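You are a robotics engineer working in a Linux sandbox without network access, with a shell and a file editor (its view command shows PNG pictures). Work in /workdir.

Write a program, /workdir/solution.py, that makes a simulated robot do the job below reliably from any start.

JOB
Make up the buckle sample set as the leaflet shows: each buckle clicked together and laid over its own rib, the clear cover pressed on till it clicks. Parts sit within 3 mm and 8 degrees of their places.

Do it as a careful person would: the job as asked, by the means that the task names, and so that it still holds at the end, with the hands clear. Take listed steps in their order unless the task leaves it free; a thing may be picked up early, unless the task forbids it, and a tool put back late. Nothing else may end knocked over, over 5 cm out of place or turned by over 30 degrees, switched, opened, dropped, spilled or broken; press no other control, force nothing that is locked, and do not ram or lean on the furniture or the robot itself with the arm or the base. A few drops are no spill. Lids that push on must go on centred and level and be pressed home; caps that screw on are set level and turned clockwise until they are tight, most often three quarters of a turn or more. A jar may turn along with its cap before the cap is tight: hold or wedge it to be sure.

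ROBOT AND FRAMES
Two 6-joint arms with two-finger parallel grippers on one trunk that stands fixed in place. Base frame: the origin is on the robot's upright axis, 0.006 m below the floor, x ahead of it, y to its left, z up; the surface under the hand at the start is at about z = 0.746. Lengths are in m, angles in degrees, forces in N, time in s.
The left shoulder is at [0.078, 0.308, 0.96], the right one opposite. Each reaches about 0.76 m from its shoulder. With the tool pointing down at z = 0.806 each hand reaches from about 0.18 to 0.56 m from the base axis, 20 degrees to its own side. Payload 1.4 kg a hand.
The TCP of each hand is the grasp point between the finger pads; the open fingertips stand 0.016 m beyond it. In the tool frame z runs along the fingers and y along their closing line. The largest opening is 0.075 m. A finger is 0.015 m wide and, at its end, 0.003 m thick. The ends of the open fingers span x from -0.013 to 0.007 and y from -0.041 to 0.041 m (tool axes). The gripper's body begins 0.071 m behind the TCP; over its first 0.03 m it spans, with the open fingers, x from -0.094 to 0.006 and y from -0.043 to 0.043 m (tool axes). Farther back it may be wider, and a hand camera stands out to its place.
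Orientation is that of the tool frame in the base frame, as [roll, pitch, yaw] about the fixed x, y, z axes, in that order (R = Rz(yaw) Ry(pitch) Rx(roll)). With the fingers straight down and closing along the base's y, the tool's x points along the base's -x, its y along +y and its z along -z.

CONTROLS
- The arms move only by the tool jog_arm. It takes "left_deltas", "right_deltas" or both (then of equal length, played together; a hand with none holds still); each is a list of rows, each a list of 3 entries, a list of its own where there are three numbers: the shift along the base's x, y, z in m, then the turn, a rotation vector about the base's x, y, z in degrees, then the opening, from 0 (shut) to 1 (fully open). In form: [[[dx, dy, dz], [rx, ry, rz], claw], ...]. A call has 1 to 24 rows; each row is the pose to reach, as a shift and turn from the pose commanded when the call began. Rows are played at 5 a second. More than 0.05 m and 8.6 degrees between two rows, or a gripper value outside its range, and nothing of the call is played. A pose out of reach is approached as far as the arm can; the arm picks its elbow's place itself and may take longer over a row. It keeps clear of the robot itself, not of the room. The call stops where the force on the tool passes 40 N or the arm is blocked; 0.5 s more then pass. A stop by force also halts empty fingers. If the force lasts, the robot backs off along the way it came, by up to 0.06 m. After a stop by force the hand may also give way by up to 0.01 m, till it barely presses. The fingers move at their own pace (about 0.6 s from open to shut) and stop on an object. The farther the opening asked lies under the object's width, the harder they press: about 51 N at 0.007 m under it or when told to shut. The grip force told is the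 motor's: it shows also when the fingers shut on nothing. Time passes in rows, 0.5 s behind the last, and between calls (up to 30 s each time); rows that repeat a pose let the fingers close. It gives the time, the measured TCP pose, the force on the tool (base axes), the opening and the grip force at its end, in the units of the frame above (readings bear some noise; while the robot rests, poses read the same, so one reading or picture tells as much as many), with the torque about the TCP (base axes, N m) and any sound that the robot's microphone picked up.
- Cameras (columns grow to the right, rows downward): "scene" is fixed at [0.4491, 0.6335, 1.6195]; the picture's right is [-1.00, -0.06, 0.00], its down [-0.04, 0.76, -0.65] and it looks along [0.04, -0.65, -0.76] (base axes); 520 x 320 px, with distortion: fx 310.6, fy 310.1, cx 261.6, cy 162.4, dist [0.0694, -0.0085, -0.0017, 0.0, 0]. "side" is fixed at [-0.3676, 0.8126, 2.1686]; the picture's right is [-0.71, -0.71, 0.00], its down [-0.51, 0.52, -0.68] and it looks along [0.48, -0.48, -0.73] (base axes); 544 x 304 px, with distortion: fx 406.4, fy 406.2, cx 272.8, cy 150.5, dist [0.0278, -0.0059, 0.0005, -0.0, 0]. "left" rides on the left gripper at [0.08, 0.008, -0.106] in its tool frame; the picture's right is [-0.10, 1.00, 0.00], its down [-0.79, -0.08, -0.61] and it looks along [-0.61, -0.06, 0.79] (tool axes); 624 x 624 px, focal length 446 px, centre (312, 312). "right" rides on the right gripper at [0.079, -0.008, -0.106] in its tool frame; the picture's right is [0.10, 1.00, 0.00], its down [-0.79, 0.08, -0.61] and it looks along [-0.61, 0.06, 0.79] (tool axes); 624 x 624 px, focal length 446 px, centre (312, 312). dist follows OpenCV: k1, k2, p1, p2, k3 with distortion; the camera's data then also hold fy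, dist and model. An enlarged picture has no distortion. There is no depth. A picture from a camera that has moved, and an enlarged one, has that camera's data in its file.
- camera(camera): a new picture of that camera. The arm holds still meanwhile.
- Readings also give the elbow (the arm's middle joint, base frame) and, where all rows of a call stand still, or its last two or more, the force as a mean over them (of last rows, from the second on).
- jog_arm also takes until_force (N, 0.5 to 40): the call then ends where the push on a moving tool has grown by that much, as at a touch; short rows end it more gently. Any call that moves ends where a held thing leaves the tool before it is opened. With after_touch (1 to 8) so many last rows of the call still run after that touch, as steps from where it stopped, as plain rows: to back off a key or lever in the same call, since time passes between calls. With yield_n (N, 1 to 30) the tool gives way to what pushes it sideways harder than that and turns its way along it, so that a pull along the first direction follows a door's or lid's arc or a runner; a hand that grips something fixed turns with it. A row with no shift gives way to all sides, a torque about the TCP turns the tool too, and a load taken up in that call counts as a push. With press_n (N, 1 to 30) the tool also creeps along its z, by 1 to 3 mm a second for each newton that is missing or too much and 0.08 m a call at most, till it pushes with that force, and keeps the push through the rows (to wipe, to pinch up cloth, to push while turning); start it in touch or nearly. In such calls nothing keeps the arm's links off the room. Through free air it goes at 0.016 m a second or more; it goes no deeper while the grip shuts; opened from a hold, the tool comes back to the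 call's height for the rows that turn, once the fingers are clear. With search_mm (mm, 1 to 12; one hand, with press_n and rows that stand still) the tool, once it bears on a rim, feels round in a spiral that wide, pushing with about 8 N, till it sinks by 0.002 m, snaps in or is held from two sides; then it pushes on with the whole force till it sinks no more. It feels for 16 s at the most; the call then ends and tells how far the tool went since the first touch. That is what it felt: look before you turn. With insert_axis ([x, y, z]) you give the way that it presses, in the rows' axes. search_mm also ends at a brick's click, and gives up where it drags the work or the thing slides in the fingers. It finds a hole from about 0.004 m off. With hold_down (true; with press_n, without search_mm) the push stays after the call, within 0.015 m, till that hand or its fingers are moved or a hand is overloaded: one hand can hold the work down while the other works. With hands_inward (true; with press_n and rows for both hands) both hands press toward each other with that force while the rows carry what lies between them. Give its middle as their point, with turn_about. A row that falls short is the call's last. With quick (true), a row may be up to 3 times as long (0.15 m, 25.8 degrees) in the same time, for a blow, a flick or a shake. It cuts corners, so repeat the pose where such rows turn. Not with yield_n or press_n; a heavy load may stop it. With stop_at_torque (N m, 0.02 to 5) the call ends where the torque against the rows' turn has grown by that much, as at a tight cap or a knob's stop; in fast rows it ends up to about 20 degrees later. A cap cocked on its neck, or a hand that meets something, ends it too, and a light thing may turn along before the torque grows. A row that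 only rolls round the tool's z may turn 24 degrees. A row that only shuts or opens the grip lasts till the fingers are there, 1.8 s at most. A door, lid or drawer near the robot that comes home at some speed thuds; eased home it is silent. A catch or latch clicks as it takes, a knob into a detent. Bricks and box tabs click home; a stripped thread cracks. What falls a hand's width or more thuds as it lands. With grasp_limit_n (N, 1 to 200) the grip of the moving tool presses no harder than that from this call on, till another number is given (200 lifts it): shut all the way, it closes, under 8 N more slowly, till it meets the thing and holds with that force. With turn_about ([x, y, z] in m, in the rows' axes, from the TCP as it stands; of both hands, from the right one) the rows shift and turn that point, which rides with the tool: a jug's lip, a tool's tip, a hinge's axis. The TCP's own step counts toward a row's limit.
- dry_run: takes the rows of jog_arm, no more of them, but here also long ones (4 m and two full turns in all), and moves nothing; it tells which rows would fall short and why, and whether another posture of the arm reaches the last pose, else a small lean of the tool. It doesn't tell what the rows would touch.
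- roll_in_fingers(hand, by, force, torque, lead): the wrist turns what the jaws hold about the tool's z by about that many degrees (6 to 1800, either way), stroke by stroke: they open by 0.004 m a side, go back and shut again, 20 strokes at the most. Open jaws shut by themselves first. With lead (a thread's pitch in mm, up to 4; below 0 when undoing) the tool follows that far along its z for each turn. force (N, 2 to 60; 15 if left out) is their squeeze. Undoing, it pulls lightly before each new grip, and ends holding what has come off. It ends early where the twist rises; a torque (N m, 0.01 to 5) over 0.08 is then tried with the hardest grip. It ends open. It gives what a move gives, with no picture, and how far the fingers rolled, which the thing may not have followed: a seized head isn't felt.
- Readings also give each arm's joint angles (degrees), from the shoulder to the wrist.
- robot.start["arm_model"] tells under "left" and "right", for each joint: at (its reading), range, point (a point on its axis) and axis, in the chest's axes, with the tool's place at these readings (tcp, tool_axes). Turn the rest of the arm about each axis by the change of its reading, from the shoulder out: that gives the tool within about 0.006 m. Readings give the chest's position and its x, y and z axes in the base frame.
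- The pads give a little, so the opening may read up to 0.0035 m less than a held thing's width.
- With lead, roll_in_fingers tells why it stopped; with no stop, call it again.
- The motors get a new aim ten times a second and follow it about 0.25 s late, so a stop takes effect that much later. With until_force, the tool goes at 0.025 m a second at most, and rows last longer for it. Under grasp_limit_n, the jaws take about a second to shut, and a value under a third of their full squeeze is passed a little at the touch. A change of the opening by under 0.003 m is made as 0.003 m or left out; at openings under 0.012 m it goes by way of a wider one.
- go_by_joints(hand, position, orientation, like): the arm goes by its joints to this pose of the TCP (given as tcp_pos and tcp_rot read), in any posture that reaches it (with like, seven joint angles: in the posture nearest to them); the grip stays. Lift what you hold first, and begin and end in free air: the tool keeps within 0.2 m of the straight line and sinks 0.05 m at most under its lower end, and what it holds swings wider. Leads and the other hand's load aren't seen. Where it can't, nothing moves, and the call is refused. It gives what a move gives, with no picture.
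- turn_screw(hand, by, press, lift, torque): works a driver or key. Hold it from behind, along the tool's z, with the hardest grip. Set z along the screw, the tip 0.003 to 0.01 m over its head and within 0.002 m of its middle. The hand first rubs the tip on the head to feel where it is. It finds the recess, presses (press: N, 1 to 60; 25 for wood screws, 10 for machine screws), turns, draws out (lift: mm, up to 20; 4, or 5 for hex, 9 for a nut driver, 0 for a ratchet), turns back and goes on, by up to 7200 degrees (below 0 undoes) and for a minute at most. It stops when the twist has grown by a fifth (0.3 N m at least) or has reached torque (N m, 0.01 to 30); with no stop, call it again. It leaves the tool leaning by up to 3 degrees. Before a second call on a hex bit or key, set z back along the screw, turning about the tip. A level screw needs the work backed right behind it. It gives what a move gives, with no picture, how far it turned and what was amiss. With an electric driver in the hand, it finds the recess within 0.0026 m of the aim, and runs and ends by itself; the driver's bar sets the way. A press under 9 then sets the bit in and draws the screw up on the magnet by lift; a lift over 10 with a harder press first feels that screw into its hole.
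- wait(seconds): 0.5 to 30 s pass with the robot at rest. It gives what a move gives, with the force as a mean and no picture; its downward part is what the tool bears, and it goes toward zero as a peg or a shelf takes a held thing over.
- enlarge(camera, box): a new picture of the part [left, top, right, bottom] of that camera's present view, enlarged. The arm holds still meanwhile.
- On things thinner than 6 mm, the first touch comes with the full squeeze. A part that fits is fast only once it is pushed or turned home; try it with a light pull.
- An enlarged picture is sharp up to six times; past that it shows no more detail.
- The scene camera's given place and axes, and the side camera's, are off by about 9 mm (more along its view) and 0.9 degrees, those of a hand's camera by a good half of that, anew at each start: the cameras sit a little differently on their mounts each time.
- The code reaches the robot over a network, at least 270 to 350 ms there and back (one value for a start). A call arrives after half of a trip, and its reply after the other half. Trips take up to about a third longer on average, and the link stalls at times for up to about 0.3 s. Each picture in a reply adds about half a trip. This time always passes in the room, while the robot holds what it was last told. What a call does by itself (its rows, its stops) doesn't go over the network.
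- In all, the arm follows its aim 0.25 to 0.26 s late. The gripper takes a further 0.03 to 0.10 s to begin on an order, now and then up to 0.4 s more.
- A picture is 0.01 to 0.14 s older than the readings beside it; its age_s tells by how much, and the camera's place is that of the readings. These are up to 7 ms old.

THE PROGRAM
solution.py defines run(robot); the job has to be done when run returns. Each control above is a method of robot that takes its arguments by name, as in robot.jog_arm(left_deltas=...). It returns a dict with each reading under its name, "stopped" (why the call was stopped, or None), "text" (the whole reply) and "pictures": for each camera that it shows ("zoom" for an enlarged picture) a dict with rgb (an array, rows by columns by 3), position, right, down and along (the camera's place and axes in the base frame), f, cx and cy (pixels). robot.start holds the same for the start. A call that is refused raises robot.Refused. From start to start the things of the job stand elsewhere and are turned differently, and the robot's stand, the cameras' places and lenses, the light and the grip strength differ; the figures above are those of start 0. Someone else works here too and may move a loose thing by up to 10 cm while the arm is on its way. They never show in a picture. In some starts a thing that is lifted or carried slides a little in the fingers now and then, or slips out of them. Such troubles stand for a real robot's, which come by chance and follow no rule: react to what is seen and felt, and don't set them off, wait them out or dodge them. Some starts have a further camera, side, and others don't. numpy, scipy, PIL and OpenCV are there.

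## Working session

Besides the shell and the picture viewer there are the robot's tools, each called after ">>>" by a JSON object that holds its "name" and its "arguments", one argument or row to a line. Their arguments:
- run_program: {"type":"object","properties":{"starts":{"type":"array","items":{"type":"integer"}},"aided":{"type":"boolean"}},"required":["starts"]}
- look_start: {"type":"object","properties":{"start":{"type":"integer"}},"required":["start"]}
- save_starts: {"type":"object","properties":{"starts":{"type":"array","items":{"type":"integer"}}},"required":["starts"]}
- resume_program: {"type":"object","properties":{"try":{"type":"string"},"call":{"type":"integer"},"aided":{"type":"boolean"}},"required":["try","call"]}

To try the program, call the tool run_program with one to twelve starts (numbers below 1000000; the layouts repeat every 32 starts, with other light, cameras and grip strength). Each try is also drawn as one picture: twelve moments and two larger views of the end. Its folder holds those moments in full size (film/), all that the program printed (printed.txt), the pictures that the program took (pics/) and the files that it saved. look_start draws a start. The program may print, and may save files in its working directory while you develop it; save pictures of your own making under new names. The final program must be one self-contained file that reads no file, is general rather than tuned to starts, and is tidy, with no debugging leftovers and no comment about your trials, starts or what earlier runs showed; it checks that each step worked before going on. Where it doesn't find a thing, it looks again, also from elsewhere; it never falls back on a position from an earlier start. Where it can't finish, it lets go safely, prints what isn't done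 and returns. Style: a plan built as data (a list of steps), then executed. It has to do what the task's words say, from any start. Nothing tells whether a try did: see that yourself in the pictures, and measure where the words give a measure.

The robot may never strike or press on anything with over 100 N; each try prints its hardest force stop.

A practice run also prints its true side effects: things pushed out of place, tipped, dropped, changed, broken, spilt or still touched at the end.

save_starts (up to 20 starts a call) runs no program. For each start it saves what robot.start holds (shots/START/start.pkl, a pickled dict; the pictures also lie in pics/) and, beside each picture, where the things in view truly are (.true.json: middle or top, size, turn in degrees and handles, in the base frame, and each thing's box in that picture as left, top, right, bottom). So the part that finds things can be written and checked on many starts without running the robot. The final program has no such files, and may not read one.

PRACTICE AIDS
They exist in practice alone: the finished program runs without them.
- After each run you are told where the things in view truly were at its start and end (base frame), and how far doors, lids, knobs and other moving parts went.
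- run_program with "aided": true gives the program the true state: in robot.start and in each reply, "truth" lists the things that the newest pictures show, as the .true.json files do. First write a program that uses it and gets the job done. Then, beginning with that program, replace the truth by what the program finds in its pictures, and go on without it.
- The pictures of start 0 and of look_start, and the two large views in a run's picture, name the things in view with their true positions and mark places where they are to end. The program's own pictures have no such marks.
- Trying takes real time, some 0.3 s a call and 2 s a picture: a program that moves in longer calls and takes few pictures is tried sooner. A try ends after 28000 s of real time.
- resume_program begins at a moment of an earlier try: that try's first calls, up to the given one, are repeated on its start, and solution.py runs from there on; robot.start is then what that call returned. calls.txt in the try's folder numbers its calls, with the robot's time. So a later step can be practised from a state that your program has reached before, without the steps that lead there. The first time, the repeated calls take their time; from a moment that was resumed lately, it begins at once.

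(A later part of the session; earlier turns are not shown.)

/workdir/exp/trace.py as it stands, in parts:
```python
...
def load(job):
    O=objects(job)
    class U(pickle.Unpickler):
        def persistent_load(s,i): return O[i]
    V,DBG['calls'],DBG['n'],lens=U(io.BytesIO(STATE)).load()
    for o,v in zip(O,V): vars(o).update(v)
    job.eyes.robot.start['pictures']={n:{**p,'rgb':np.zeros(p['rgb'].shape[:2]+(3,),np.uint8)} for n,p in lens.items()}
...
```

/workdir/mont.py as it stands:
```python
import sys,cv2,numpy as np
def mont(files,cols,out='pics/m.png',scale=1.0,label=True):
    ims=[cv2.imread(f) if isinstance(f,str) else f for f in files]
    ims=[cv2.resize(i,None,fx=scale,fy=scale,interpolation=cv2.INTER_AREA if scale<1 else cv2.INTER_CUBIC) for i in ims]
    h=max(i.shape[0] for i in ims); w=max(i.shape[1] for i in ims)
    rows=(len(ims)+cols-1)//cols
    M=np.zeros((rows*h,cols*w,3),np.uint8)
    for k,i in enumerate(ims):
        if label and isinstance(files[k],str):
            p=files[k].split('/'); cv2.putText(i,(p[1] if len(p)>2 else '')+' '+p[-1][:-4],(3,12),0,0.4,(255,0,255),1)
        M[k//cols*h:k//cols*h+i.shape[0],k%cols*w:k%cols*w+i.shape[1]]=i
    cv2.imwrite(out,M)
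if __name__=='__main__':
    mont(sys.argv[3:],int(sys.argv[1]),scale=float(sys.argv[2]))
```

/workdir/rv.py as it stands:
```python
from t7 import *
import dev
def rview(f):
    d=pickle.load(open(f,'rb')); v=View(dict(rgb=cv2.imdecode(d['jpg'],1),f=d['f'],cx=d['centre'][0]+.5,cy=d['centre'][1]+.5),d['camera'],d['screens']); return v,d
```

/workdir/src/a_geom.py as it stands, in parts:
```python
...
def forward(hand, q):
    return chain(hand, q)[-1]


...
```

```bash
cd /workdir && cat mv.py; python3 mv.py 'runs/025*' 'runs/024*'; ls runs | tail -8; cat t16.py
```

```text
from dev import *
import sys
for d in sorted(sum((glob.glob(a) for a in sys.argv[1:]),[])):
    M=[]
    with open(d+'/moves.pkl','rb') as f:
        while 1:
            try: M.append(pickle.load(f))
            except EOFError: break
    for h in SIDE:
        print(d,h)
        for kinds in (('dip',),('slide','travel')):
            line=f'  {kinds[0]:6s}'
            for j in range(6):
                for sg in (1,-1):
                    E=[]
                    for hand,kind,q0,path,q1,ra,F,tq in M:
                        if hand!=h or kind not in kinds or norm(F)>3.5: continue
                        P=np.r_[q0[j],path[:,j]]; k=np.flatnonzero(np.abs(P-P[-1])>.8)
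                        if len(k) and np.sign(P[-1]-P[k[-1]])==sg: E.append((q1[j]-P[-1])*sg)
                    if len(E)>1: line+=f' j{j+1}{"+-"[sg<0]} {np.median(E):5.2f}~{np.subtract(*np.percentile(E,[84,16]))/2:.2f}'
            print(line)
runs/024_start3 left
  dip    j2+ -0.55~0.26
  slide  j1+ -0.04~0.04 j1- -0.17~0.12 j2+ -0.05~0.14 j2-  0.39~0.53 j3+  0.10~0.23 j3- -0.43~0.12 j4+ -0.01~0.08 j4- -0.15~0.20 j5+ -0.06~0.04 j6+ -0.02~0.12 j6-  0.00~0.11
runs/024_start3 right
  dip    j2+ -0.20~0.13 j2- -0.20~0.14
  slide  j1+  0.01~0.06 j1- -0.31~0.08 j2+ -0.10~0.13 j2-  0.09~0.13 j3+ -0.04~0.31 j3- -0.38~0.21 j4+ -0.17~0.14 j4- -0.33~0.18 j5+ -0.18~0.12 j5- -0.22~0.14 j6+  0.01~0.07 j6- -0.14~0.18
runs/025_start12 left
  dip    j2+ -0.31~0.11
  slide  j1+  0.03~0.08 j1- -0.28~0.09 j2+ -0.17~0.28 j2- -0.07~0.65 j3+  0.12~0.41 j3- -0.45~0.33 j4+ -0.16~0.24 j4- -0.17~0.22 j5+ -0.19~0.05 j5- -0.29~0.12 j6+  0.06~0.16 j6- -0.11~0.12
runs/025_start12 right
  dip    j2+ -6.62~5.18
  slide  j1+ -0.00~0.14 j1- -0.23~0.08 j2+ -0.43~3.97 j2-  0.07~1.18 j3+  0.03~0.37 j3-  0.03~2.13 j4+ -0.06~1.03 j4- -0.16~0.39 j5+ -0.56~0.41 j5- -0.30~0.31 j6+  0.23~0.36 j6- -0.00~0.10
runs/025_start7 left
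  dip    j2+ -0.59~0.19
  slide  j1+  0.12~0.09 j1- -0.28~0.10 j2+ -0.29~0.23 j2- -0.21~0.60 j3+  0.15~0.44 j3- -0.03~0.25 j4+  0.11~0.22 j4- -0.09~0.40 j5+ -0.30~0.12 j5- -0.35~0.09 j6+  0.39~0.11 j6-  0.08~0.08
runs/025_start7 right
  dip    j2+ -0.71~1.55 j2-  0.26~0.07
  slide  j1+  0.07~0.70 j1- -0.14~0.09 j2+ -0.32~1.60 j2-  0.33~0.50 j3+  0.08~0.26 j3- -0.25~0.30 j4+ -0.30~0.20 j4- -0.19~0.49 j5+ -0.72~0.73 j5- -0.12~0.10 j6+  0.12~0.31 j6-  0.00~0.06
021_start3
022_start0
022_start3
023_start0
023_start3
024_start3
025_start12
025_start7
from rv import *
import sys
for f in sorted(sum((glob.glob(a) for a in sys.argv[1:]),[])):
    v,d=rview(f); st=d['state']; line=f[5:]
    if v.eye[2]>1200 or 'base' not in st['things']: continue
    for n,X,scr,sc in d['fits']:
        car=st['things'].get(n,(0,None))[1]
        if n=='base': fits=[Fit(v,TH[n].shape,X@shift(*s),(8,8,3,.7,.7,4),(5,3,2,1,1),scr,X) for s in itertools.product((0,-7,7),(0,-6,6,-11,11))]; ref=np.eye(4)
        elif car in SIDE:
            ref=st['arms'][car][0]; g=inv(X)@ref@shift(z=11)
            fits=[Fit(v,TH[n].shape,X@g@shift(x,0,z)@ry(p)@inv(g),(3,6,6,10,3,3),(4,3,2,1,1),scr) for x,z,p in itertools.product((-6,0,6),(-4,4),(-12,0,12))]
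        else: continue
        b=best(fits); o=[x for x in fits if norm(offset(b.pose,x.pose)[:3])>3]; u=untwist(inv(ref)@b.pose)
        line+=f' | {n[:9]} {u[:3].round(1)} s{b.score:.2f}/{b.count} m{b.merit:.2f} 2nd {best(o).merit/b.merit if o else 0:.2f}'
    if '|' in line: print(line)
```

```bash
cd /workdir && sed -n '/lay the red housing/,$p' runs/025_start12/printed.txt | cut -c1-200 | head -150
```

```text
[ 85  201] STEP lay the red housing over its rib cpu 15
[ 85  201]   choose red housing ('left', 'yaw', 90, 'x', 0, 'tilt', 0, 58.0, None)
[ 89  213]   locate l v031 red housing:0.99/147 [ 438.3  151.3   -1.1 -108.9    0.3]
[ 91  219]   land [-1.89  1.64  0.61] [ 0.33  0.49 -0.29] F [ 0.5  0.9 -0.6]
[ 92  221]    grip 33.0
[ 92  221]   take width 33.0 34
[ 94  225]   watch v032 red housing:1.00/132 base:0.98/173 seat[-1.91  3.66 20.51  0.88  0.64  0.41] B [ 362.1    2.1   -0.4 -130.     0.4]
[ 99  236]   watch v033 red housing:1.00/132 base:0.97/173 seat[-0.22  4.32 20.54  1.14  0.29  0.42] B [ 362.4    2.    -0.8 -130.1    0.4]
[101  239]   watch v034 red housing:1.00/132 base:0.98/172 seat[-0.35  4.65 20.58  1.23  0.34  0.32] B [ 362.5    2.    -0.9 -130.1    0.4]
[103  243]   watch v035 red housing:0.83/131 base:0.99/199 seat[-0.17  0.42  1.16 -1.88  0.01 -1.26] B [ 358.1    4.4   -0.9 -128.6    0.3]
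[107  250]   locate l v036 base:0.99/187 red housing:0.87/159 seat[-0.22  0.43 -0.01 -0.    0.   -1.19]
[107  250] STEP lay the green housing over its rib cpu 17
[107  250]   choose green housing ('left', 'yaw', 90, 'x', 0, 'tilt', 0, 65.0, None)
[109  255]   locate l v037 green housing:0.96/181 [ 502.5  222.3   -1.3 -139.8    0.4]
[112  263]   land [-0.88  1.72  0.57] [-0.11  0.27 -0.27] F [ 1.6 -0.5  0.1]
[113  265]    grip 40.0
[113  265]   take width 40.0 41
[115  270]   watch v038 green housing:1.00/154 base:1.00/137 seat[ 0.16  5.27 22.8   0.86 -0.59  0.53] B [ 359.4    3.2   -0.3 -128.5    0.3]
[117  275]   watch v039 green housing:0.82/154 base:0.93/109 seat[-0.67 -0.32  1.5  -1.99 -0.19 -0.2 ] B [ 354.6    6.7   -0.2 -127.8    0.4]
[121  282]   locate l v040 base:0.99/167 green housing:0.85/171 seat[-0.53 -0.12 -0.   -0.   -0.   -0.04]
[121  282] STEP lay the black housing over its rib cpu 18
[121  282]   choose black housing ('left', 'yaw', 90, 'x', 0, 'tilt', 28, 73.0, array([ 421.,  -45., -128.]))
[123  288]   locate l v041 black housing:1.00/201 [638.2 247.6  -2.7 -99.8   1.5]
[127  298]   land [-1.62  2.13 -0.11] [-0.09  0.28 -0.31] F [ 1.8  0.  -0.2]
[128  300]    grip 48.3
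[128  300]   take width 48.3 49
[134  316]   choose black housing ('right', 'yaw', 90, 'x', 0, 'tilt', 0, 73.0, None)
[138  330]   locate r v042 black housing:1.00/196 [ 440.5  -56.9   -0.3 -126.3    0.2]
[141  338]   land [-1.44  0.08 -0.84] [ 0.17  0.16 -0.05] F [ 3.2 -0.4  2.1]
[142  340]    grip 48.0
[142  340]   take width 48.0 49
[144  344]   watch v043 black housing:1.00/179 base:0.97/93 seat[-6.87  2.2  27.6   0.09  1.94 -0.39] B [ 354.6    6.9   -0.1 -127.6    0.3]
[147  350]   watch v044 black housing:1.00/179 base:0.96/96 seat[-7.47  2.25 27.41  0.45  2.21  0.28] B [ 355.4    7.1   -0.1 -127.7    0.4]
[149  354]   watch v045 black housing:0.81/179 base:0.97/73 seat[ 1.17 -0.07  2.11 -0.94 -1.91  1.09] B [ 349.9    3.3    0.  -128.6    0.4]
[153  362]   locate r v046 base:0.97/79 black housing:0.84/216 seat[ 0.98 -0.07  0.03  0.01  0.    0.73]
[153  362] STEP line up the red tongue cpu 20
[153  362]   choose red tongue ('right', 'yaw', 90, 'x', 0, 'tilt', 0, 58.0, None)
[155  367]   locate r v047 red tongue:0.93/239 [ 444.7 -345.    -0.9 -111.7    0.2]
[157  374]   land [-2.1   0.61  0.49] [0.23 0.31 0.35] F [ 0.3  0.  -0.1]
[158  376]    grip 33.0
[158  376]   take width 33.0 34
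[161  384]   watch v048 red tongue:0.95/110 base:0.99/108 seat[-3.29 -4.05 13.02 -0.26  0.96  0.18] B [ 355.2   10.6    2.4 -128.1    0.1]
[165  392]   watch v049 red tongue:0.98/102 base:0.98/113 seat[-5.33  0.83 12.    0.98  1.29  0.  ] B [ 355.5   11.4    2.8 -128.1    0.2]
[167  396]   watch v050 red tongue:0.89/126 base:1.00/96 seat[-0.79  0.7   1.01  1.84 -0.25  0.07] B [ 354.9   10.8    2.9 -128.     0.2]
[171  403]   locate r v051 base:0.99/176 red tongue:0.92/192 seat[-0.79  0.49  0.    0.    0.    0.2 ]
[171  403] STEP push the red tongue in cpu 22
[173  410]   locate r v052 base:0.96/123 red housing:0.96/157 red tongue:0.85/257 seat[-1.78 -0.75 -0.01  0.    0.   -1.14]
[175  417]   land [-1.86  0.64  1.18] [-0.42 -0.09  0.19] F [ 0.4  0.  -0.6]
[178  423]   locate r v053 base:0.99/153 red housing:0.96/119 red tongue:0.98/127 seat[-0.47 24.2  -0.    0.01 -0.   -0.16]
[178  423] STEP click the red buckle shut cpu 23
[180  426]   locate r v054 base:1.00/161 red housing:0.97/120 red tongue:0.97/127 seat[-0.44 24.16 -0.    0.   -0.   -0.1 ]
[186  441]   land [1.12 2.83 4.  ] [ 0.3  -0.75 -0.26] F [2.  1.4 2.4]
[187  443]    < jog_arm ['heard: snap']
[187  443]    grip 45.8
[189  448] STEP line up the green tongue cpu 23
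[189  448]   choose green tongue ('right', 'yaw', 90, 'x', 0, 'tilt', 0, 65.0, None)
[191  452]   locate r v055 green tongue:0.84/274 [ 517.  -255.7   -0.8 -107.2    0.1]
[194  461]   land [-1.4   2.35 -1.33] [0.08 0.37 0.08] F [2.5 0.  3. ]
[195  463]    grip 40.0
[195  463]   take width 40.0 41
[198  470]   watch v056 green tongue:0.96/136 base:1.00/163 seat[-9.88 -0.65 13.7   0.75  1.58 -1.02] B [ 357.2    7.6    2.1 -129.2    0.5]
[201  476]   watch v057 green tongue:0.97/131 base:1.00/184 seat[-6.32 -0.02 13.59  1.    1.02 -0.21] B [ 357.5    8.1    2.2 -129.3    0.6]
[203  480]   watch v058 green tongue:0.88/144 base:1.00/135 seat[ 0.11  0.16  4.61 18.97 -1.18 -0.13] B [ 356.7    7.3    2.1 -129.2    0.5]
[205  483]   watch v059 green tongue:0.88/142 base:1.00/135 seat[ 0.23  0.19  4.63 19.16 -1.17 -0.11] B [ 356.9    7.7    2.6 -129.2    0.5]
[208  490]   watch v060 green tongue:0.80/183 base:1.00/127 seat[ -6.42  -0.79   4.83 -16.9    1.3    0.62] B [ 356.1    7.1    2.4 -129.4    0.5]
[211  496]   watch v061 green tongue:0.90/140 base:1.00/183 seat[-2.76 -1.02  8.48  0.12  0.82 -0.21] B [ 356.9    7.4    2.  -129.3    0.6]
[214  502]   watch v062 green tongue:0.92/136 base:1.00/181 seat[-3.6   0.21  8.2   0.61  0.92 -0.3 ] B [ 357.     7.8    2.2 -129.2    0.6]
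[216  505]   watch v063 green tongue:0.83/158 base:1.00/130 seat[-0.19 -0.13  0.95  0.49 -0.14 -0.3 ] B [ 356.3    7.1    1.9 -129.2    0.5]
[220  512]   locate r v064 base:0.99/141 green tongue:0.87/232 seat[-0.02 -0.59 -0.01  0.   -0.    0.13]
[220  512] STEP push the green tongue in cpu 29
[223  520]   locate r v065 base:0.97/168 green housing:0.96/197 green tongue:0.78/293 seat[ 1.8  -1.88 -0.01  0.01 -0.01  1.45]
[228  534]   land [-1.88  0.33  0.53] [-0.41 -0.08  0.17] F [ 0.6 -0.3 -0.7]
[231  541]   locate r v066 base:0.98/202 green housing:0.92/138 green tongue:0.94/142 seat[-0.52 28.19 -0.01  0.01 -0.   -0.12]
[231  541] STEP click the green buckle shut cpu 31
[233  544]   locate r v067 base:1.00/197 green housing:0.96/136 green tongue:0.94/138 seat[-0.52 28.19 -0.01  0.01 -0.   -0.18]
[239  559]   land [-0.07  1.48  3.46] [ 0.    0.59 -0.4 ] F [0.9 0.3 2.1]
[240  561]    < jog_arm ['heard: snap']
[240  561]    grip 49.9
[242  566] STEP line up the black tongue cpu 32
[242  566]   choose black tongue ('right', 'yaw', 90, 'x', 0, 'tilt', 0, 73.0, None)
[245  572]   locate r v068 black tongue:0.85/323 [ 469.4 -463.1   -0.5 -110.8    0.2]
[248  582]   land [-0.05  1.99 -1.01] [0.25 0.11 0.3 ] F [0.  0.  2.5]
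[249  583]    grip 48.0
[249  583]   take width 48.0 49
[252  591]   watch v069 black tongue:0.93/161 base:1.00/132 seat[-6.63  1.68 17.99 15.79  1.51 -1.24] B [ 356.2    8.1    2.2 -128.9    0.6]
[254  596]   watch v070 black tongue:0.85/194 base:0.98/88 seat[-7.55 -0.38  9.8   2.28  1.7  -0.34] B [ 356.5    6.8    2.2 -128.3    0.6]
[257  602]   watch v071 black tongue:0.86/191 base:0.99/84 seat[-7.66 -1.81 10.8   1.74  1.89 -1.42] B [ 358.5    4.7    2.2 -127.1    0.6]
[261  610]   watch v072 black tongue:0.86/192 base:0.99/85 seat[-8.27 -2.09 10.64  1.67  2.22 -1.98] B [ 360.     2.4    2.3 -125.8    0.6]
[266  621]   watch v073 black tongue:0.85/193 base:0.98/88 seat[-7.32 -0.35 10.51  1.71  2.86 -1.46] B [ 361.4    1.2    2.3 -125.2    0.6]
[271  631]   watch v074 black tongue:0.86/193 base:0.99/82 seat[-8.14 -3.21  9.16  1.82  3.02 -1.99] B [ 362.6   -1.6    2.4 -123.5    0.5]
[273  634]   watch v075 black tongue:0.86/233 base:0.98/84 seat[-8.25 -3.48  9.86  2.01  3.2  -1.96] B [ 364.    -1.5    2.4 -123.6    0.5]
[279  649]   watch v076 black tongue:0.84/186 base:0.98/104 seat[-8.98  2.27 14.89  2.25  3.3  -1.05] B [ 364.1   -2.4    1.4 -123.5    0.6]
[290  670]   watch v077 black tongue:0.84/186 base:0.96/105 seat[-8.43  2.97 14.43  2.75  3.17 -0.59] B [ 363.8   -2.5    1.  -123.6    0.6]
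[301  691]   watch v078 black tongue:0.83/186 base:0.96/104 seat[-8.38  2.99 14.1   2.99  3.   -0.73] B [ 363.8   -2.4    1.1 -123.5    0.5]
[312  713]   watch v079 black tongue:0.83/187 base:0.97/105 seat[-8.13  2.89 14.12  2.94  3.16 -0.19] B [ 363.9   -2.3    1.2 -123.5    0.5]
[324  737]   watch v080 black tongue:0.87/190 base:1.00/90 seat[-6.07  2.28  9.78  2.63  2.12 -0.55] B [ 362.7   -2.5    1.1 -123.5    0.5]
[326  740]   watch v081 black tongue:0.87/187 base:1.00/91 seat[-6.2   1.98 10.67  2.81  2.15 -0.53] B [ 363.4   -2.4    1.  -123.5    0.5]
[329  746]   watch v082 black tongue:0.84/191 base:1.00/89 seat[-9.71 -2.7  11.79  2.1   3.05 -2.  ] B [ 366.2   -5.2    1.1 -121.9    0.5]
[340  769]   watch v083 black tongue:0.83/185 base:1.00/104 seat[-8.86  2.42 14.06  2.45  3.45 -0.37] B [ 366.2   -6.4    1.  -121.8    0.5]
[342  772]   watch v084 black tongue:0.81/189 base:0.98/105 seat[-10.48   1.29  14.81   2.05   3.68  -1.43] B [ 366.7   -8.1    1.1 -120.9    0.4]
[353  796]   watch v085 black tongue:0.81/189 base:0.96/106 seat[-8.28  2.96 14.83  2.73  3.44 -0.19] B [ 367.3   -8.1    0.9 -120.8    0.4]
[365  820]   watch v086 black tongue:0.88/187 base:0.99/90 seat[-6.24  2.16 10.02  2.57  2.33 -0.87] B [ 366.6   -8.4    0.8 -120.5    0.4]
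[367  823]   watch v087 black tongue:0.87/186 base:0.99/89 seat[-6.37  1.89 10.86  2.63  2.31 -0.86] B [ 367.4   -8.7    0.8 -120.6    0.4]
[370  829]   watch v088 black tongue:0.87/186 base:0.99/85 seat[-9.89 -3.71 11.45  2.31  2.72 -3.09] B [ 370.3  -12.3    1.  -118.4    0.4]
[381  855]   watch v089 black tongue:0.87/184 base:0.99/86 seat[-7.2  -0.75 11.05  2.19  2.78 -1.49] B [ 372.1  -14.2    1.  -117.6    0.4]
[388  870]   watch v090 black tongue:0.81/181 base:0.96/103 seat[-11.58  -0.66  14.98   2.69   3.18  -2.45] B [ 374.2  -17.6    0.6 -115.5    0.4]
[395  885]   watch v091 black tongue:0.83/181 base:0.97/103 seat[-10.2    2.28  13.85   2.38   3.21  -1.62] B [ 374.7  -20.5    0.8 -114.9    0.4]
[407  910]   watch v092 black tongue:0.86/183 base:0.96/93 seat[-6.93  3.89 10.01  2.79  2.38 -0.12] B [ 373.   -21.7    0.7 -114.7    0.3]
line up the black tongue: the black tongue does not go into its seat
[408  913] STEP let go safely cpu 46
[409  915]    grip 48.0
[414  928] STEP line up the black tongue cpu 46
[414  928]   choose black tongue ('right', 'yaw', 270, 'x', 0, 'tilt', 0, 73.0, array([ 286.,   62., -114.]))
[416  938]    < jog_arm ["right hand out of reach, approached as far as the arm can: row 17 (row 17: the arm would meet the robot's body; short by 0.012 m and 3.0 degrees)"]
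[417  938]   locate r v093 black tongue:0.85/336 [ 260.6    6.1    1.1 -113.7    0.1]
[418  940]    < jog_arm ["right hand out of reach, approached as far as the arm can: row 1 (row 1: the arm would meet the robot's body; short by 0.009 m and 1.0 degrees)"]
[419  942]    < jog_arm ["right hand out of reach, approached as far as the arm can: row 5 (row 5: the arm would meet the robot's body; short by 0.004 m and 0.0 degrees)"]
[420  944]    < jog_arm ["right hand out of reach, approached as far as the arm can: row 8 (row 8: the arm would meet the robot's body; short by 0.008 m and 0.0 degrees)"]
[421  949]    < jog_arm ["right hand out of reach, approached as far as the arm can: row 21 (row 21: the arm would meet the robot's body; short by 0.006 m and 1.0 degrees)"]
[436 1002]   land [ 45.76 -13.35  84.54] [  7.05   5.24 -14.45] F [-0.8  0.   1. ]
[436 1002]   take width 74.9 49
line up the black tongue: the right hand does not come to its place
[436 1002] STEP let go safely cpu 46
[438 1007] STEP line up the black tongue cpu 46
[438 1007]   choose black tongue ('right', 'yaw', 270, 'x', 0, 'tilt', 0, 73.0, array([ 286.,   62., -114.]))
[439 1011]   take width 74.9 49
line up the black tongue: the right arm did not arrive
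[439 1011] STEP let go safely cpu 47
[441 1016] STEP line up the black tongue cpu 47
[441 1016]   choose black tongue ('right', 'yaw', 270, 'x', 0, 'tilt', 0, 73.0, array([ 286.,   62., -114.]))
[443 1019]    < jog_arm ["right hand out of reach, approached as far as the arm can: row 7 (row 7: the arm would meet the robot's body; short by 0.008 m and 1.0 degrees)"]
[444 1019]   locate r v094 black tongue:0.86/338 [ 258.6    5.1    0.2 -113.8    0.1]
[444 1019]   take width 74.9 49
[444 1019]   choose black tongue ('right', 'yaw', 270, 'x', 0, 'tilt', 2, 73.0, array([ 286.,   62., -114.]))
[445 1021]    < jog_arm ["right hand out of reach, approached as far as the arm can: row 2 (row 2: the arm would meet the robot's body; short by 0.012 m and 2.0 degrees)"]
[446 1021]   locate r v095 black tongue:0.88/336 [ 261.     4.4    0.4 -114.     0.1]
[447 1023]    < jog_arm ["right hand out of reach, approached as far as the arm can: row 3 (row 3: the arm would meet the robot's body; short by 0.009 m and 1.0 degrees)"]
[448 1028]    < jog_arm ["right hand out of reach, approached as far as the arm can: row 19 (row 19: the arm would meet the robot's body; short by 0.006 m and 1.0 degrees)"]
[450 1034]    < jog_arm ["right hand out of reach, approached as far as the arm can: row 20 (row 20: the arm would meet the robot's body; short by 0.006 m and 1.0 degrees)"]
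[452 1040]    < jog_arm ["right hand out of reach, approached as far as the arm can: row 22 (row 22: the arm would meet the robot's body; short by 0.003 m and 0.0 degrees)"]
[467 1090]   land [90.2  65.33 87.2 ] [30.8   5.66 -6.66] F [ 0.9  0.5 -0.1]
[467 1090]   take width 74.9 49
line up the black tongue: the right hand does not come to its place
[467 1090] STEP let go safely cpu 47
[469 1094] STEP line up the black tongue cpu 47
[469 1094]   choose black tongue ('right', 'yaw', 270, 'x', 0, 'tilt', 0, 73.0, array([ 286.,   62., -114.]))
[470 1099]   take width 74.9 49
line up the black tongue: the right arm did not arrive
[470 1099] STEP let go safely cpu 48
[472 1104] STEP line up the black tongue cpu 48
```

```bash
cd /workdir && python3 mont.py 3 0.8 runs/025_start12/v068.jpg runs/025_start12/v069.jpg runs/025_start12/v070.jpg runs/025_start12/v071.jpg runs/025_start12/v075.jpg runs/025_start12/v080.jpg
```

```text
(no output)
```

View /workdir/pics/m.png

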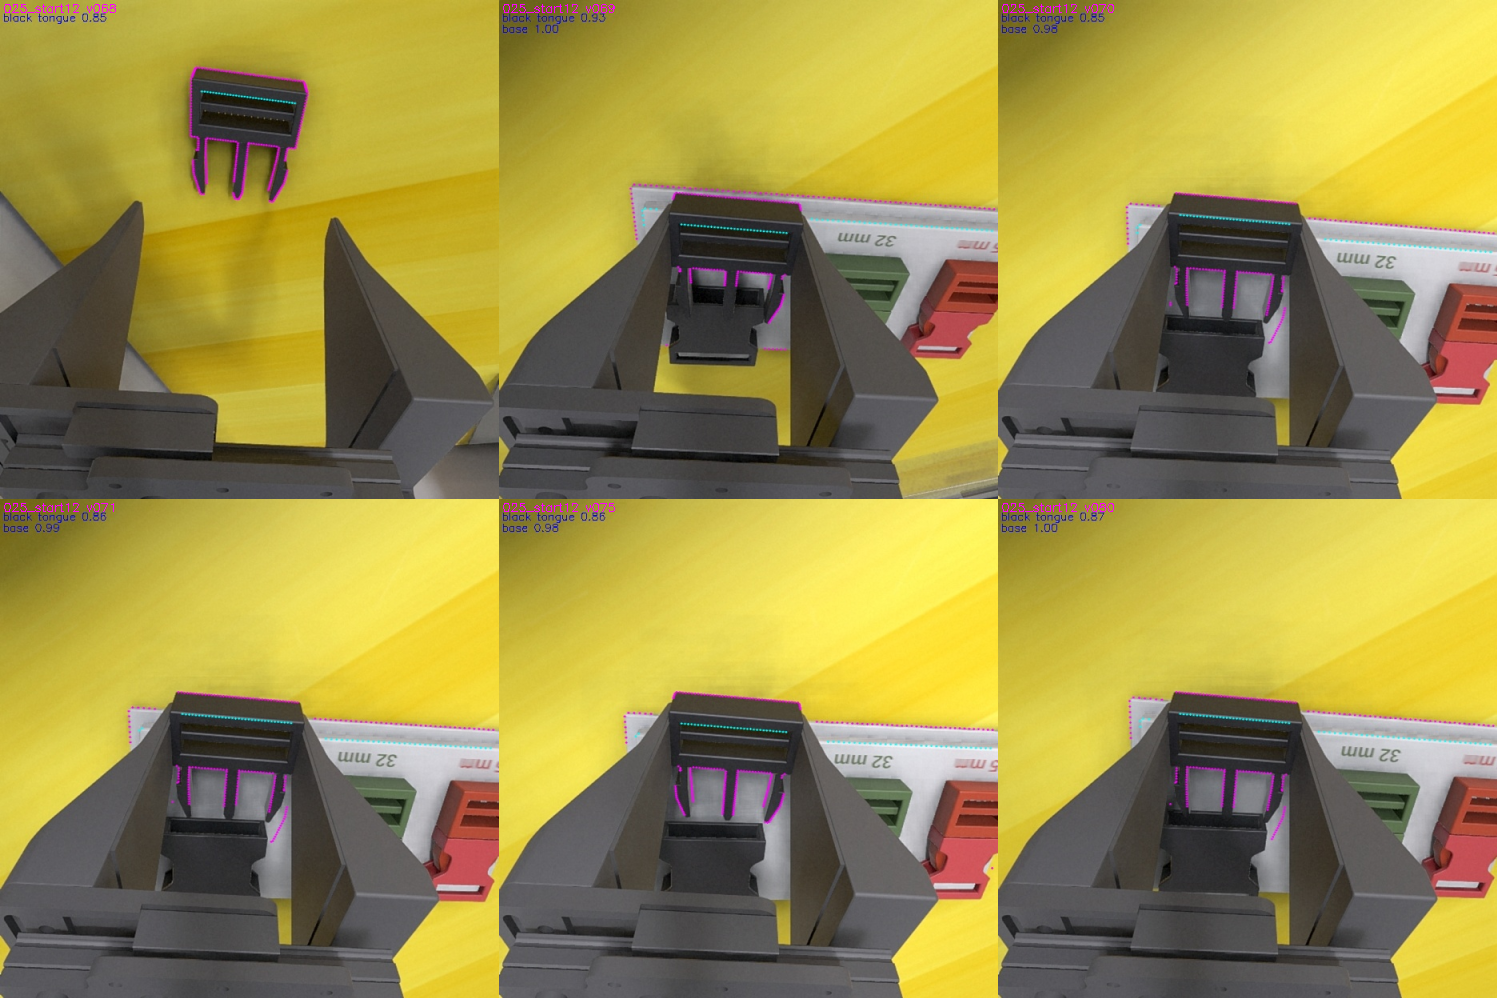

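```bash
cd /workdir && grep -c "out of reach" runs/02*/printed.txt; grep -n "^\[4[2-5][0-9]" runs/025_start7/printed.txt | cut -c1-220; sed -n 436,446p runs/025_start7/calls.txt | cut -c1-300
```

```text
runs/020_start3/printed.txt:0
runs/021_start3/printed.txt:0
runs/022_start0/printed.txt:0
runs/022_start3/printed.txt:0
runs/023_start0/printed.txt:0
runs/023_start3/printed.txt:0
runs/024_start3/printed.txt:0
runs/025_start12/printed.txt:20
runs/025_start7/printed.txt:7
209:[425  964]   watch v101 black tongue:0.84/97 base:0.93/131 seat[-8.34 -1.19 11.46 -0.57  1.53  0.39] B [ 363.7    3.8    2.1 -131.8    0.1]
210:[427  968]   watch v102 black tongue:0.91/90 base:0.95/124 seat[-7.18 -0.41 11.32 -0.57  1.2  -0.22] B [ 363.7    3.6    2.2 -131.8    0.1]
211:[429  972]   watch v103 black tongue:0.96/83 base:0.78/115 seat[-4.85 -0.34  7.28 -0.26  0.38 -0.7 ] B [ 363.2    3.3    1.9 -131.6    0.1]
213:[430  975] STEP let go safely cpu 50
214:[431  977]    grip 48.1
215:[436  991] STEP line up the black tongue cpu 50
216:[436  991]   choose black tongue ('right', 'yaw', 90, 'x', 0, 'tilt', 0, 73.0, None)
217:[438  994]   locate r v104 black tongue:0.86/319 [ 289.5   92.7    0.9 -131.7    0.2]
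218:[442 1005]    < jog_arm ['stops so far: 1, the hardest at 40 N', 'stopped in row 5 (right hand): the force on the tool passed its limit at 40 N (the readings are from after the stop); the commanded pose is now the me
219:[442 1005]   land [-1.38 -1.06 -1.02] [-0.02 -0.72 -0.07] F [ 0.2 -1.   5.4]
220:[442 1005]   take width 74.9 49
222:[442 1005] STEP let go safely cpu 51
223:[443 1007]    < jog_arm ['stops so far: 1, the hardest at 40 N']
224:[444 1009]    < jog_arm ['stops so far: 1, the hardest at 40 N']
225:[444 1009] STEP line up the black tongue cpu 51
226:[444 1009]   choose black tongue ('right', 'yaw', 90, 'x', 0, 'tilt', 0, 73.0, None)
227:[445 1010]    < go_by_joints ['stops so far: 1, the hardest at 40 N']
228:[446 1012]    < jog_arm ['stops so far: 1, the hardest at 40 N']
229:[447 1012]   locate r v105 black tongue:0.87/316 [ 289.7   92.7    1.1 -131.7    0.2]
230:[448 1016]    < jog_arm ['stops so far: 1, the hardest at 40 N']
231:[449 1019]    < jog_arm ['stops so far: 1, the hardest at 40 N']
232:[450 1021]    < jog_arm ['stops so far: 1, the hardest at 40 N']
233:[450 1021]   land [-2.04 -1.61 -0.57] [ 0.27 -0.25 -0.04] F [ 1.3 -1.2  2.5]
234:[451 1023]    < jog_arm ['stops so far: 1, the hardest at 40 N']
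235:[451 1023]    grip 48.1
236:[451 1023]   take width 48.1 49
237:[452 1027]    < jog_arm ['stops so far: 1, the hardest at 40 N']
238:[453 1027]   watch v106 black tongue:0.81/170 base:0.99/92 seat[-2.39 -1.39 15.55 14.44  0.65 -0.37] B [ 364.1    3.3    1.2 -131.8    0.1]
239:[454 1030]    < jog_arm ['stops so far: 1, the hardest at 40 N']
240:[455 1030]   watch v107 black tongue:0.86/210 base:1.00/94 seat[-5.81  1.    9.44  2.67  2.08  0.71] B [ 364.1    2.8    0.7 -131.8    0.1]
241:[456 1034]    < jog_arm ['stops so far: 1, the hardest at 40 N']
242:[457 1037]    < jog_arm ['stops so far: 1, the hardest at 40 N']
243:[458 1037]   watch v108 black tongue:0.84/212 base:1.00/89 seat[-7.78 -2.92 10.91  1.6   2.09 -0.93] B [ 365.7    1.     0.8 -130.7    0.1]
244:[459 1040]    < jog_arm ['stops so far: 1, the hardest at 40 N']
436 990.8 s jog_arm
437 993.6 s jog_arm
438 994.0 s camera
439 997.5 s jog_arm
440 1000.1 s jog_arm
441 1003.1 s jog_arm
442 1004.7 s jog_arm
443 1006.6 s jog_arm
444 1009.1 s jog_arm
445 1010.2 s go_by_joints
446 1012.2 s jog_arm
```

```bash
cd /workdir && cat > t17.py <<'E'
from dev import *
import sys
M=[]
with open(sys.argv[1]+'/moves.pkl','rb') as f:
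    while 1:
        try: M.append(pickle.load(f))
        except EOFError: break
for i,(hand,kind,q0,path,q1,ra,F,tq) in enumerate(M):
    if int(sys.argv[2])<=i<int(sys.argv[3]): print(i,hand[0],kind,len(path),'from',forward(hand,q0)[:3,3].round(1),'to',forward(hand,path[-1])[:3,3].round(1),'err',(forward(hand,q1)-forward(hand,path[-1]))[:3,3].round(1),(q1-path[-1]).round(2),'F',F)
print(len(M))
E
python3 t17.py runs/025_start7 0 1000 | tail -75
```

```text
103 r slide 3 from [382.2  16.  805.3] to [383.7   3.5 786.2] err [0.7 0.3 1.8] [-0.   -0.23 -0.02  0.02 -0.07 -0.07] F [1.  0.6 0.2]
104 r dip 6 from [384.4   3.8 788. ] to [379.5  -0.9 772.1] err [1.2 1.2 4. ] [ 0.04 -0.56  0.02  0.01 -0.08  0.  ] F [ 0.4 -0.1 -0.3]
105 r slide 6 from [379.8   1.2 776.1] to [387.2   8.3 801.4] err [0.4 0.2 0.8] [-0.01 -0.16  0.09 -0.12 -0.   -0.  ] F [1.4 0.4 0.7]
106 r travel 21 from [387.6   8.5 802.2] to [ 558.5 -347.   803.3] err [0.3 1.7 3.1] [ 0.13 -0.33 -0.07  0.26  0.22 -0.08] F [-1.4  0.2 -0.1]
107 r slide 5 from [ 558.8 -345.3  806.4] to [ 563.5 -335.4  772.2] err [1.1 1.2 2.5] [ 0.07 -0.48  0.36 -0.29  0.21  0.08] F [-1.7  0.  -0.6]
108 r dip 6 from [ 564.6 -334.1  774.7] to [ 556.2 -333.8  754.1] err [2.4 0.7 6.8] [ 0.06 -0.7  -0.23  0.29  0.09  0.1 ] F [-4.1  0.4  0.7]
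109 r travel 37 from [ 553.8 -333.5  753.3] to [285.2   2.2 777.9] err [-2.9 -0.5 -0.3] [ 0.25 -0.14  0.33  0.14  0.05  0.37] F [ 0.7  0.2 -0.5]
110 r dip 4 from [282.3   1.7 777.6] to [284.7   4.3 784.7] err [0.7 0.9 2.1] [-0.03 -0.37  0.07 -0.12  0.09  0.  ] F [ 0.6  0.1 -1.5]
111 r dip 5 from [279.4   3.7 786. ] to [275.8  -0.6 775.2] err [-0.1 -0.1  0.1] [ 0.04  0.   -0.03  0.09 -0.08  0.  ] F [-0.6  0.7 -0.6]
112 r slide 3 from [286.6   1.7 775.2] to [277.5   7.  769.6] err [-2.3  0.3  0.1] [ 0.24 -0.32  0.53 -0.36  0.15  0.12] F [-0.5 -0.6 -0.3]
113 r dip 5 from [277.5   7.7 769.9] to [273.6   2.1 757.6] err [0.  1.9 3.4] [ 0.17 -0.55 -0.02  0.11 -0.01 -0.  ] F [ 0.7  0.1 -0.7]
114 r dip 4 from [273.6   4.  761. ] to [275.8   7.1 767.9] err [-0.3  1.2  0.9] [ 0.09 -0.16  0.02 -0.1   0.1  -0.  ] F [ 1.   0.  -0.3]
115 r slide 2 from [275.5   8.3 768.9] to [282.8   3.4 766. ] err [-1.9  0.6 -0.2] [ 0.23 -0.1   0.25 -0.15  0.15  0.16] F [ 0.1 -0.6 -0.6]
116 r dip 6 from [283.1   4.  766. ] to [279.1  -1.7 753.7] err [2.5 3.8 9. ] [ 0.07 -1.47  0.03  0.11 -0.12 -0.  ] F [ 0.1 -0.3  5.1]
117 r dip 2 from [281.6   2.1 762.6] to [282.3   3.1 764.8] err [0.7 1.2 1.6] [-0.03 -0.26 -0.01 -0.1   0.09  0.  ] F [ 0.5 -0.1 -0.2]
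118 r dip 6 from [283.1   4.3 766.5] to [278.8  -1.9 753.2] err [2.8 4.2 9.3] [ 0.05 -1.46 -0.09  0.21 -0.08  0.1 ] F [ 0.  -0.6  3.5]
119 r dip 2 from [281.6   2.2 762.5] to [282.2   3.1 764.4] err [1.1 1.7 3. ] [-0.03 -0.51  0.04 -0.14  0.08  0.01] F [ 1.1  0.6 -0.3]
120 r dip 6 from [283.6   3.9 767.3] to [279.3  -2.3 753.9] err [2.7 4.  9. ] [ 0.05 -1.46  0.01  0.1  -0.07  0.2 ] F [-0.7 -1.9  3.3]
121 r dip 2 from [281.9   1.6 762.8] to [282.5   2.4 764.6] err [-0.1  2.8  3.4] [ 0.27 -0.55  0.01 -0.08 -0.02 -0.  ] F [-0.3 -0.2 -0.5]
122 r travel 14 from [281.5   6.4 768. ] to [275.3 110.8 752.1] err [-3.2 -2.7  5.5] [ 0.28 -0.75  0.12  1.42 -0.18  0.39] F [ 0.4 -0.7  3.7]
123 r dip 7 from [272.1 108.2 757.6] to [267.8  99.5 737.8] err [ 3.3  7.8 19.1] [ 0.1  -2.46 -0.11  0.32 -0.1  -0.  ] F [ 0.4 -2.2  6.6]
124 r slide 6 from [270.8 107.6 757.7] to [275.6 117.3 783. ] err [-2.   1.6 -0.6] [ 0.28  0.04  0.06 -0.22  0.09  0.1 ] F [ 1.3  1.  -0.4]
125 r travel 6 from [273.3 118.7 782.4] to [280.7 113.9 818.9] err [-1.9 -0.6  1.6] [ 0.23 -0.41  0.31  0.14 -0.21  0.04] F [ 0.3  0.1 -1. ]
126 r slide 6 from [278.8 113.3 820.5] to [279.8 112.1 772.7] err [-2.3 -0.7  0.8] [ 0.3  -0.42  0.53 -0.04 -0.3   0.27] F [ 0.9  0.2 -0.3]
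127 r dip 6 from [278.9 112.  773.5] to [274.4 105.  754.6] err [0.1 1.4 4.1] [ 0.08 -0.58  0.07  0.08 -0.    0.  ] F [ 0.1 -0.3  0.7]
128 r slide 4 from [273.4 104.4 753.8] to [273.4 104.4 783.8] err [ 0.2  0.1 -0.8] [-0.02  0.11 -0.01 -0.1  -0.01  0.01] F [ 0.6  0.3 -0.6]
129 r travel 2 from [274.6 104.4 782.8] to [282.9 116.8 805. ] err [-1.4  0.8  4. ] [ 0.27 -0.42 -0.25  0.6  -0.21  0.07] F [ 0.4 -0.2  0.4]
130 r slide 5 from [281.6 117.6 809. ] to [280.  112.  772.9] err [-1.1 -0.7  1.7] [ 0.13 -0.48  0.45  0.   -0.19  0.15] F [-0.2 -2.   0.3]
131 r dip 7 from [278.9 111.3 774.6] to [274.1 103.9 754.8] err [0.3 1.  2.7] [ 0.08 -0.38  0.03  0.03 -0.11 -0.  ] F [ 0.1 -0.4 -0.4]
132 r travel 12 from [273.3 103.5 754.2] to [285.5  -1.4 778.5] err [-3.4 -1.8 -2.7] [ 0.25  0.41 -0.    0.53 -0.15  0.05] F [ 0.9 -0.3 -0.8]
133 r slide 5 from [282.2  -3.3 775.8] to [288.8  -4.8 773.6] err [-0.7 -0.2 -0.8] [ 0.2   0.08 -0.05  0.11 -0.35 -0.02] F [ 0.6  0.7 -0.3]
134 r dip 6 from [293.1 -12.7 774.7] to [287.2 -17.2 761.6] err [ 4.8  4.  11.4] [ 0.03 -1.78 -0.28  0.4   0.    0.  ] F [-0.5 -2.1  4.7]
135 r dip 2 from [292.  -13.2 773. ] to [291.6 -13.5 772. ] err [0.7 0.8 1.4] [ 0.02 -0.23 -0.   -0.08  0.02 -0.  ] F [0.6 0.1 0.6]
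136 r dip 7 from [300.7 -23.8 776.2] to [293.6 -28.9 761.1] err [ 5.2  3.7 11.4] [-0.02 -1.8  -0.28  0.42 -0.01 -0.  ] F [-0.6 -1.   5.3]
137 r dip 2 from [298.9 -25.2 772.5] to [298.5 -25.5 771.6] err [0.5 0.4 1.3] [-0.02 -0.22  0.02 -0.    0.08 -0.  ] F [ 0.1 -0.4  1.5]
138 r dip 4 from [306.7 -27.6 777.9] to [303.4 -29.8 770.7] err [0.5 0.6 2.4] [ 0.05 -0.39 -0.03  0.16 -0.03  0.  ] F [-0.8 -0.8  0.9]
139 r dip 7 from [308.9 -37.9 775.2] to [301.9 -42.7 760.8] err [ 5.5  3.8 11.3] [ 0.02 -1.92 -0.09  0.11  0.01 -0.  ] F [ 1.  -0.3  4. ]
140 r dip 2 from [307.3 -38.9 772.1] to [306.8 -39.2 771. ] err [0.7 0.6 1.6] [-0.02 -0.26  0.01 -0.01  0.08 -0.  ] F [ 0.  -0.9  2. ]
141 r dip 6 from [307.9 -39.1 771.9] to [302.  -43.  759.8] err [ 5.7  3.8 11.6] [-0.01 -1.92 -0.18  0.23 -0.   -0.  ] F [-1.2 -0.6  4.1]
142 r dip 2 from [307.7 -39.3 771.4] to [307.2 -39.6 770.3] err [0.6 0.6 1.6] [-0.01 -0.29  0.05 -0.04  0.09  0.01] F [0.7 0.3 1.3]
143 r travel 9 from [307.7 -39.1 772. ] to [251.   12.5 760.9] err [-3.8 -2.4  1.1] [ 0.14 -0.14  0.08  1.14  0.02  0.23] F [-0.4 -0.4  0.4]
144 r dip 7 from [247.2  10.  762. ] to [240.5   3.5 747.2] err [ 5.7  6.3 14.7] [-0.13 -2.32 -0.21  0.4   0.49 -0.  ] F [-0.4 -1.7  5.1]
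145 r slide 6 from [245.1   9.5 761.1] to [254.8  19.1 785.7] err [1.4 1.6 2.2] [-0.03 -0.35  0.03 -0.3   0.12  0.  ] F [-0.9 -0.8 -0.7]
146 r travel 37 from [256.3  20.8 788. ] to [253.8  24.5 815.4] err [-0.9  0.5  2.2] [ 0.12 -0.25 -0.22  0.49  0.1   0.06] F [ 0.6 -0.5  0.9]
147 r travel 2 from [252.8  25.  817.6] to [253.3  27.7 805.5] err [2.1 0.1 5.8] [ 0.53 -0.51 -0.58  0.93 -1.81  0.45] F [-0.4  0.8  0.7]
148 r slide 5 from [255.4  27.8 811.4] to [250.   20.1 773. ] err [ 5.2  8.8 38.3] [ 0.62 -5.36 -1.42  3.59 -1.57  0.28] F [0.2 0.9 0.6]
149 r slide 5 from [255.2  28.9 811.3] to [250.8  21.5 776.1] err [ 8.9  5.1 34.6] [-0.17 -4.84 -1.29  3.41 -1.47 -0.51] F [0.3 1.  1.2]
150 r slide 5 from [259.7  26.7 810.7] to [250.8  21.5 776.1] err [11.5  3.1 32.9] [-0.65 -4.81 -0.84  2.9  -1.46 -1.22] F [0.1 0.9 1.6]
151 r dip 13 from [262.3  24.6 809. ] to [254.3   9.8 773.7] err [12.2  7.7 26.3] [-0.9  -4.29  0.06  0.04 -0.4  -0.89] F [1.6 0.  1.8]
152 r dip 10 from [266.6  17.5 800. ] to [260.2   6.2 773.7] err [11.5  6.4 21.6] [-0.86 -3.47 -0.03 -0.03 -0.43 -0.91] F [-0.4  0.1 -1.6]
153 r dip 9 from [271.7  12.6 795.3] to [266.4   3.2 773.7] err [11.1  6.  21.8] [-0.87 -3.52 -0.03  0.07 -0.29 -0.8 ] F [ 0.1  0.4 -0.8]
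154 r dip 9 from [277.5   9.2 795.5] to [271.9  -0.1 773.7] err [11.1  5.9 21.7] [-0.84 -3.5   0.01  0.03 -0.32 -0.8 ] F [-0.3 -0.2  0.1]
155 r dip 9 from [283.    5.8 795.4] to [277.3  -3.4 773.7] err [11.1  6.3 21.7] [-0.8  -3.46 -0.06  0.   -0.29 -0.8 ] F [ 0.7  0.6 -0.2]
156 r dip 9 from [288.3   2.8 795.4] to [282.5  -6.3 773.7] err [11.   6.3 22. ] [-0.77 -3.52 -0.02 -0.02 -0.28 -0.8 ] F [ 0.7  0.2 -0.2]
157 r dip 9 from [293.5   0.  795.7] to [287.6  -9.1 773.7] err [11.1  4.9 21.9] [-0.91 -3.47 -0.1   0.31 -0.21 -1.  ] F [ 0.7 -0.5 -1. ]
158 r dip 9 from [298.7  -4.2 795.6] to [292.6 -13.2 773.7] err [11.2  5.7 21.9] [-0.88 -3.54 -0.   -0.   -0.09 -0.9 ] F [ 0.   0.7 -0.2]
159 r slide 4 from [309.5  -6.3 807.5] to [309.5  -6.3 837.5] err [11.2  4.2 22.9] [-0.98 -2.81 -1.1   0.53  0.01 -0.7 ] F [-0.2  1.  -0.5]
160 r travel 4 from [320.8  -2.1 860.4] to [254.2  26.1 805.4] err [11.8 -2.2 20.5] [-1.23 -3.37  0.22  0.96 -1.09 -1.55] F [-0.4 -0.6 -0.6]
161 r travel 2 from [266.   23.9 825.8] to [253.2  28.  805.5] err [ 9.9 -1.3 19. ] [-0.81 -3.08  0.14  0.85 -1.32 -0.78] F [-0.6 -0.4 -0.3]
162 r slide 7 from [263.2  26.7 824.5] to [249.3  22.  773.3] err [14.2  0.2 36.9] [-1.26 -6.25  0.49  1.99 -1.39 -1.12] F [ 0.  -0.4  1.7]
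163 r slide 5 from [263.5  22.1 810.2] to [250.   23.4 776.4] err [17.1  2.5 30.9] [-1.51 -5.15  0.5   0.4  -1.27 -1.12] F [-0.6 -1.   1.9]
164 r slide 5 from [267.1  25.9 807.3] to [250.   23.4 776.4] err [17.8  5.3 19.9] [-1.42 -3.23  0.41 -1.5  -1.27 -0.52] F [-0.5 -1.6  1.2]
165 r dip 9 from [267.8  28.7 796.3] to [262.7  19.3 774.1] err [13.8 10.7 12.2] [-0.93 -1.71 -0.01 -2.61 -0.21 -0.  ] F [ 1.  -0.4 -0.1]
166 r dip 5 from [276.5  30.  786.3] to [273.5  24.8 774.1] err [12.9 10.  11. ] [-0.92 -1.42 -0.01 -2.6   0.09  0.  ] F [-0.2  0.  -0.1]
167 r dip 5 from [286.4  34.8 785. ] to [283.8  30.3 774.1] err [13.1  9.7 10.3] [-0.88 -1.14 -0.09 -2.7   0.01  0.1 ] F [-0.1 -0.6 -0.9]
168 r dip 5 from [296.9  40.1 784.3] to [294.4  36.  774.1] err [13.3  9.7 10.5] [-0.9  -1.09 -0.02 -2.92  0.1   0.1 ] F [-0.4 -0.6 -0.1]
169 r dip 4 from [307.7  45.7 784.5] to [305.2  41.7 774.1] err [13.7 10.4 12.2] [-0.79 -1.21  0.   -3.09  0.    0.  ] F [ 0.2  0.3 -0.5]
170 r dip 5 from [318.9  52.1 786.3] to [316.   47.6 774.1] err [13.7 11.1 11.3] [-0.7  -0.86 -0.06 -3.48  0.    0.1 ] F [ 0.5 -0.8 -0.2]
171 r dip 5 from [329.7  58.7 785.4] to [327.   54.7 774.1] err [13.1 10.4 11.2] [-0.68 -0.75 -0.05 -3.43  0.11  0.09] F [ 0.4 -0.6  0. ]
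172 r dip 4 from [340.1  65.1 785.3] to [337.5  61.3 774.1] err [11.9  9.3  8.9] [-0.54 -0.35 -0.07 -3.38 -0.02  0.1 ] F [-0.2  0.5  0.4]
173 r slide 4 from [356.5  78.5 788.5] to [356.5  78.5 818.5] err [16.  17.  13.9] [-0.4   0.25 -0.63 -5.48  0.1  -0.  ] F [-0.2 -0.1 -0.5]
174 r travel 9 from [372.5  95.5 832.3] to [253.4  28.  805.7] err [19.3 11.6 12.1] [-1.38 -1.47  0.01 -3.77 -0.8  -0.36] F [-0.4 -1.  -1. ]
175 r slide 4 from [281.6  44.1 819.8] to [281.6  44.1 849.8] err [16.4 15.1 13.7] [-0.96 -1.16 -0.02 -4.77  0.02 -0.  ] F [-0.1  0.7 -0.3]
176 r travel 21 from [298.   59.3 863.4] to [ 260.7 -440.5  900. ] err [ 0.1  1.4 -2.3] [ 0.14  0.38  0.19 -0.19  0.2  -0.02] F [ 0.6 -1.2 -0.7]
177
```

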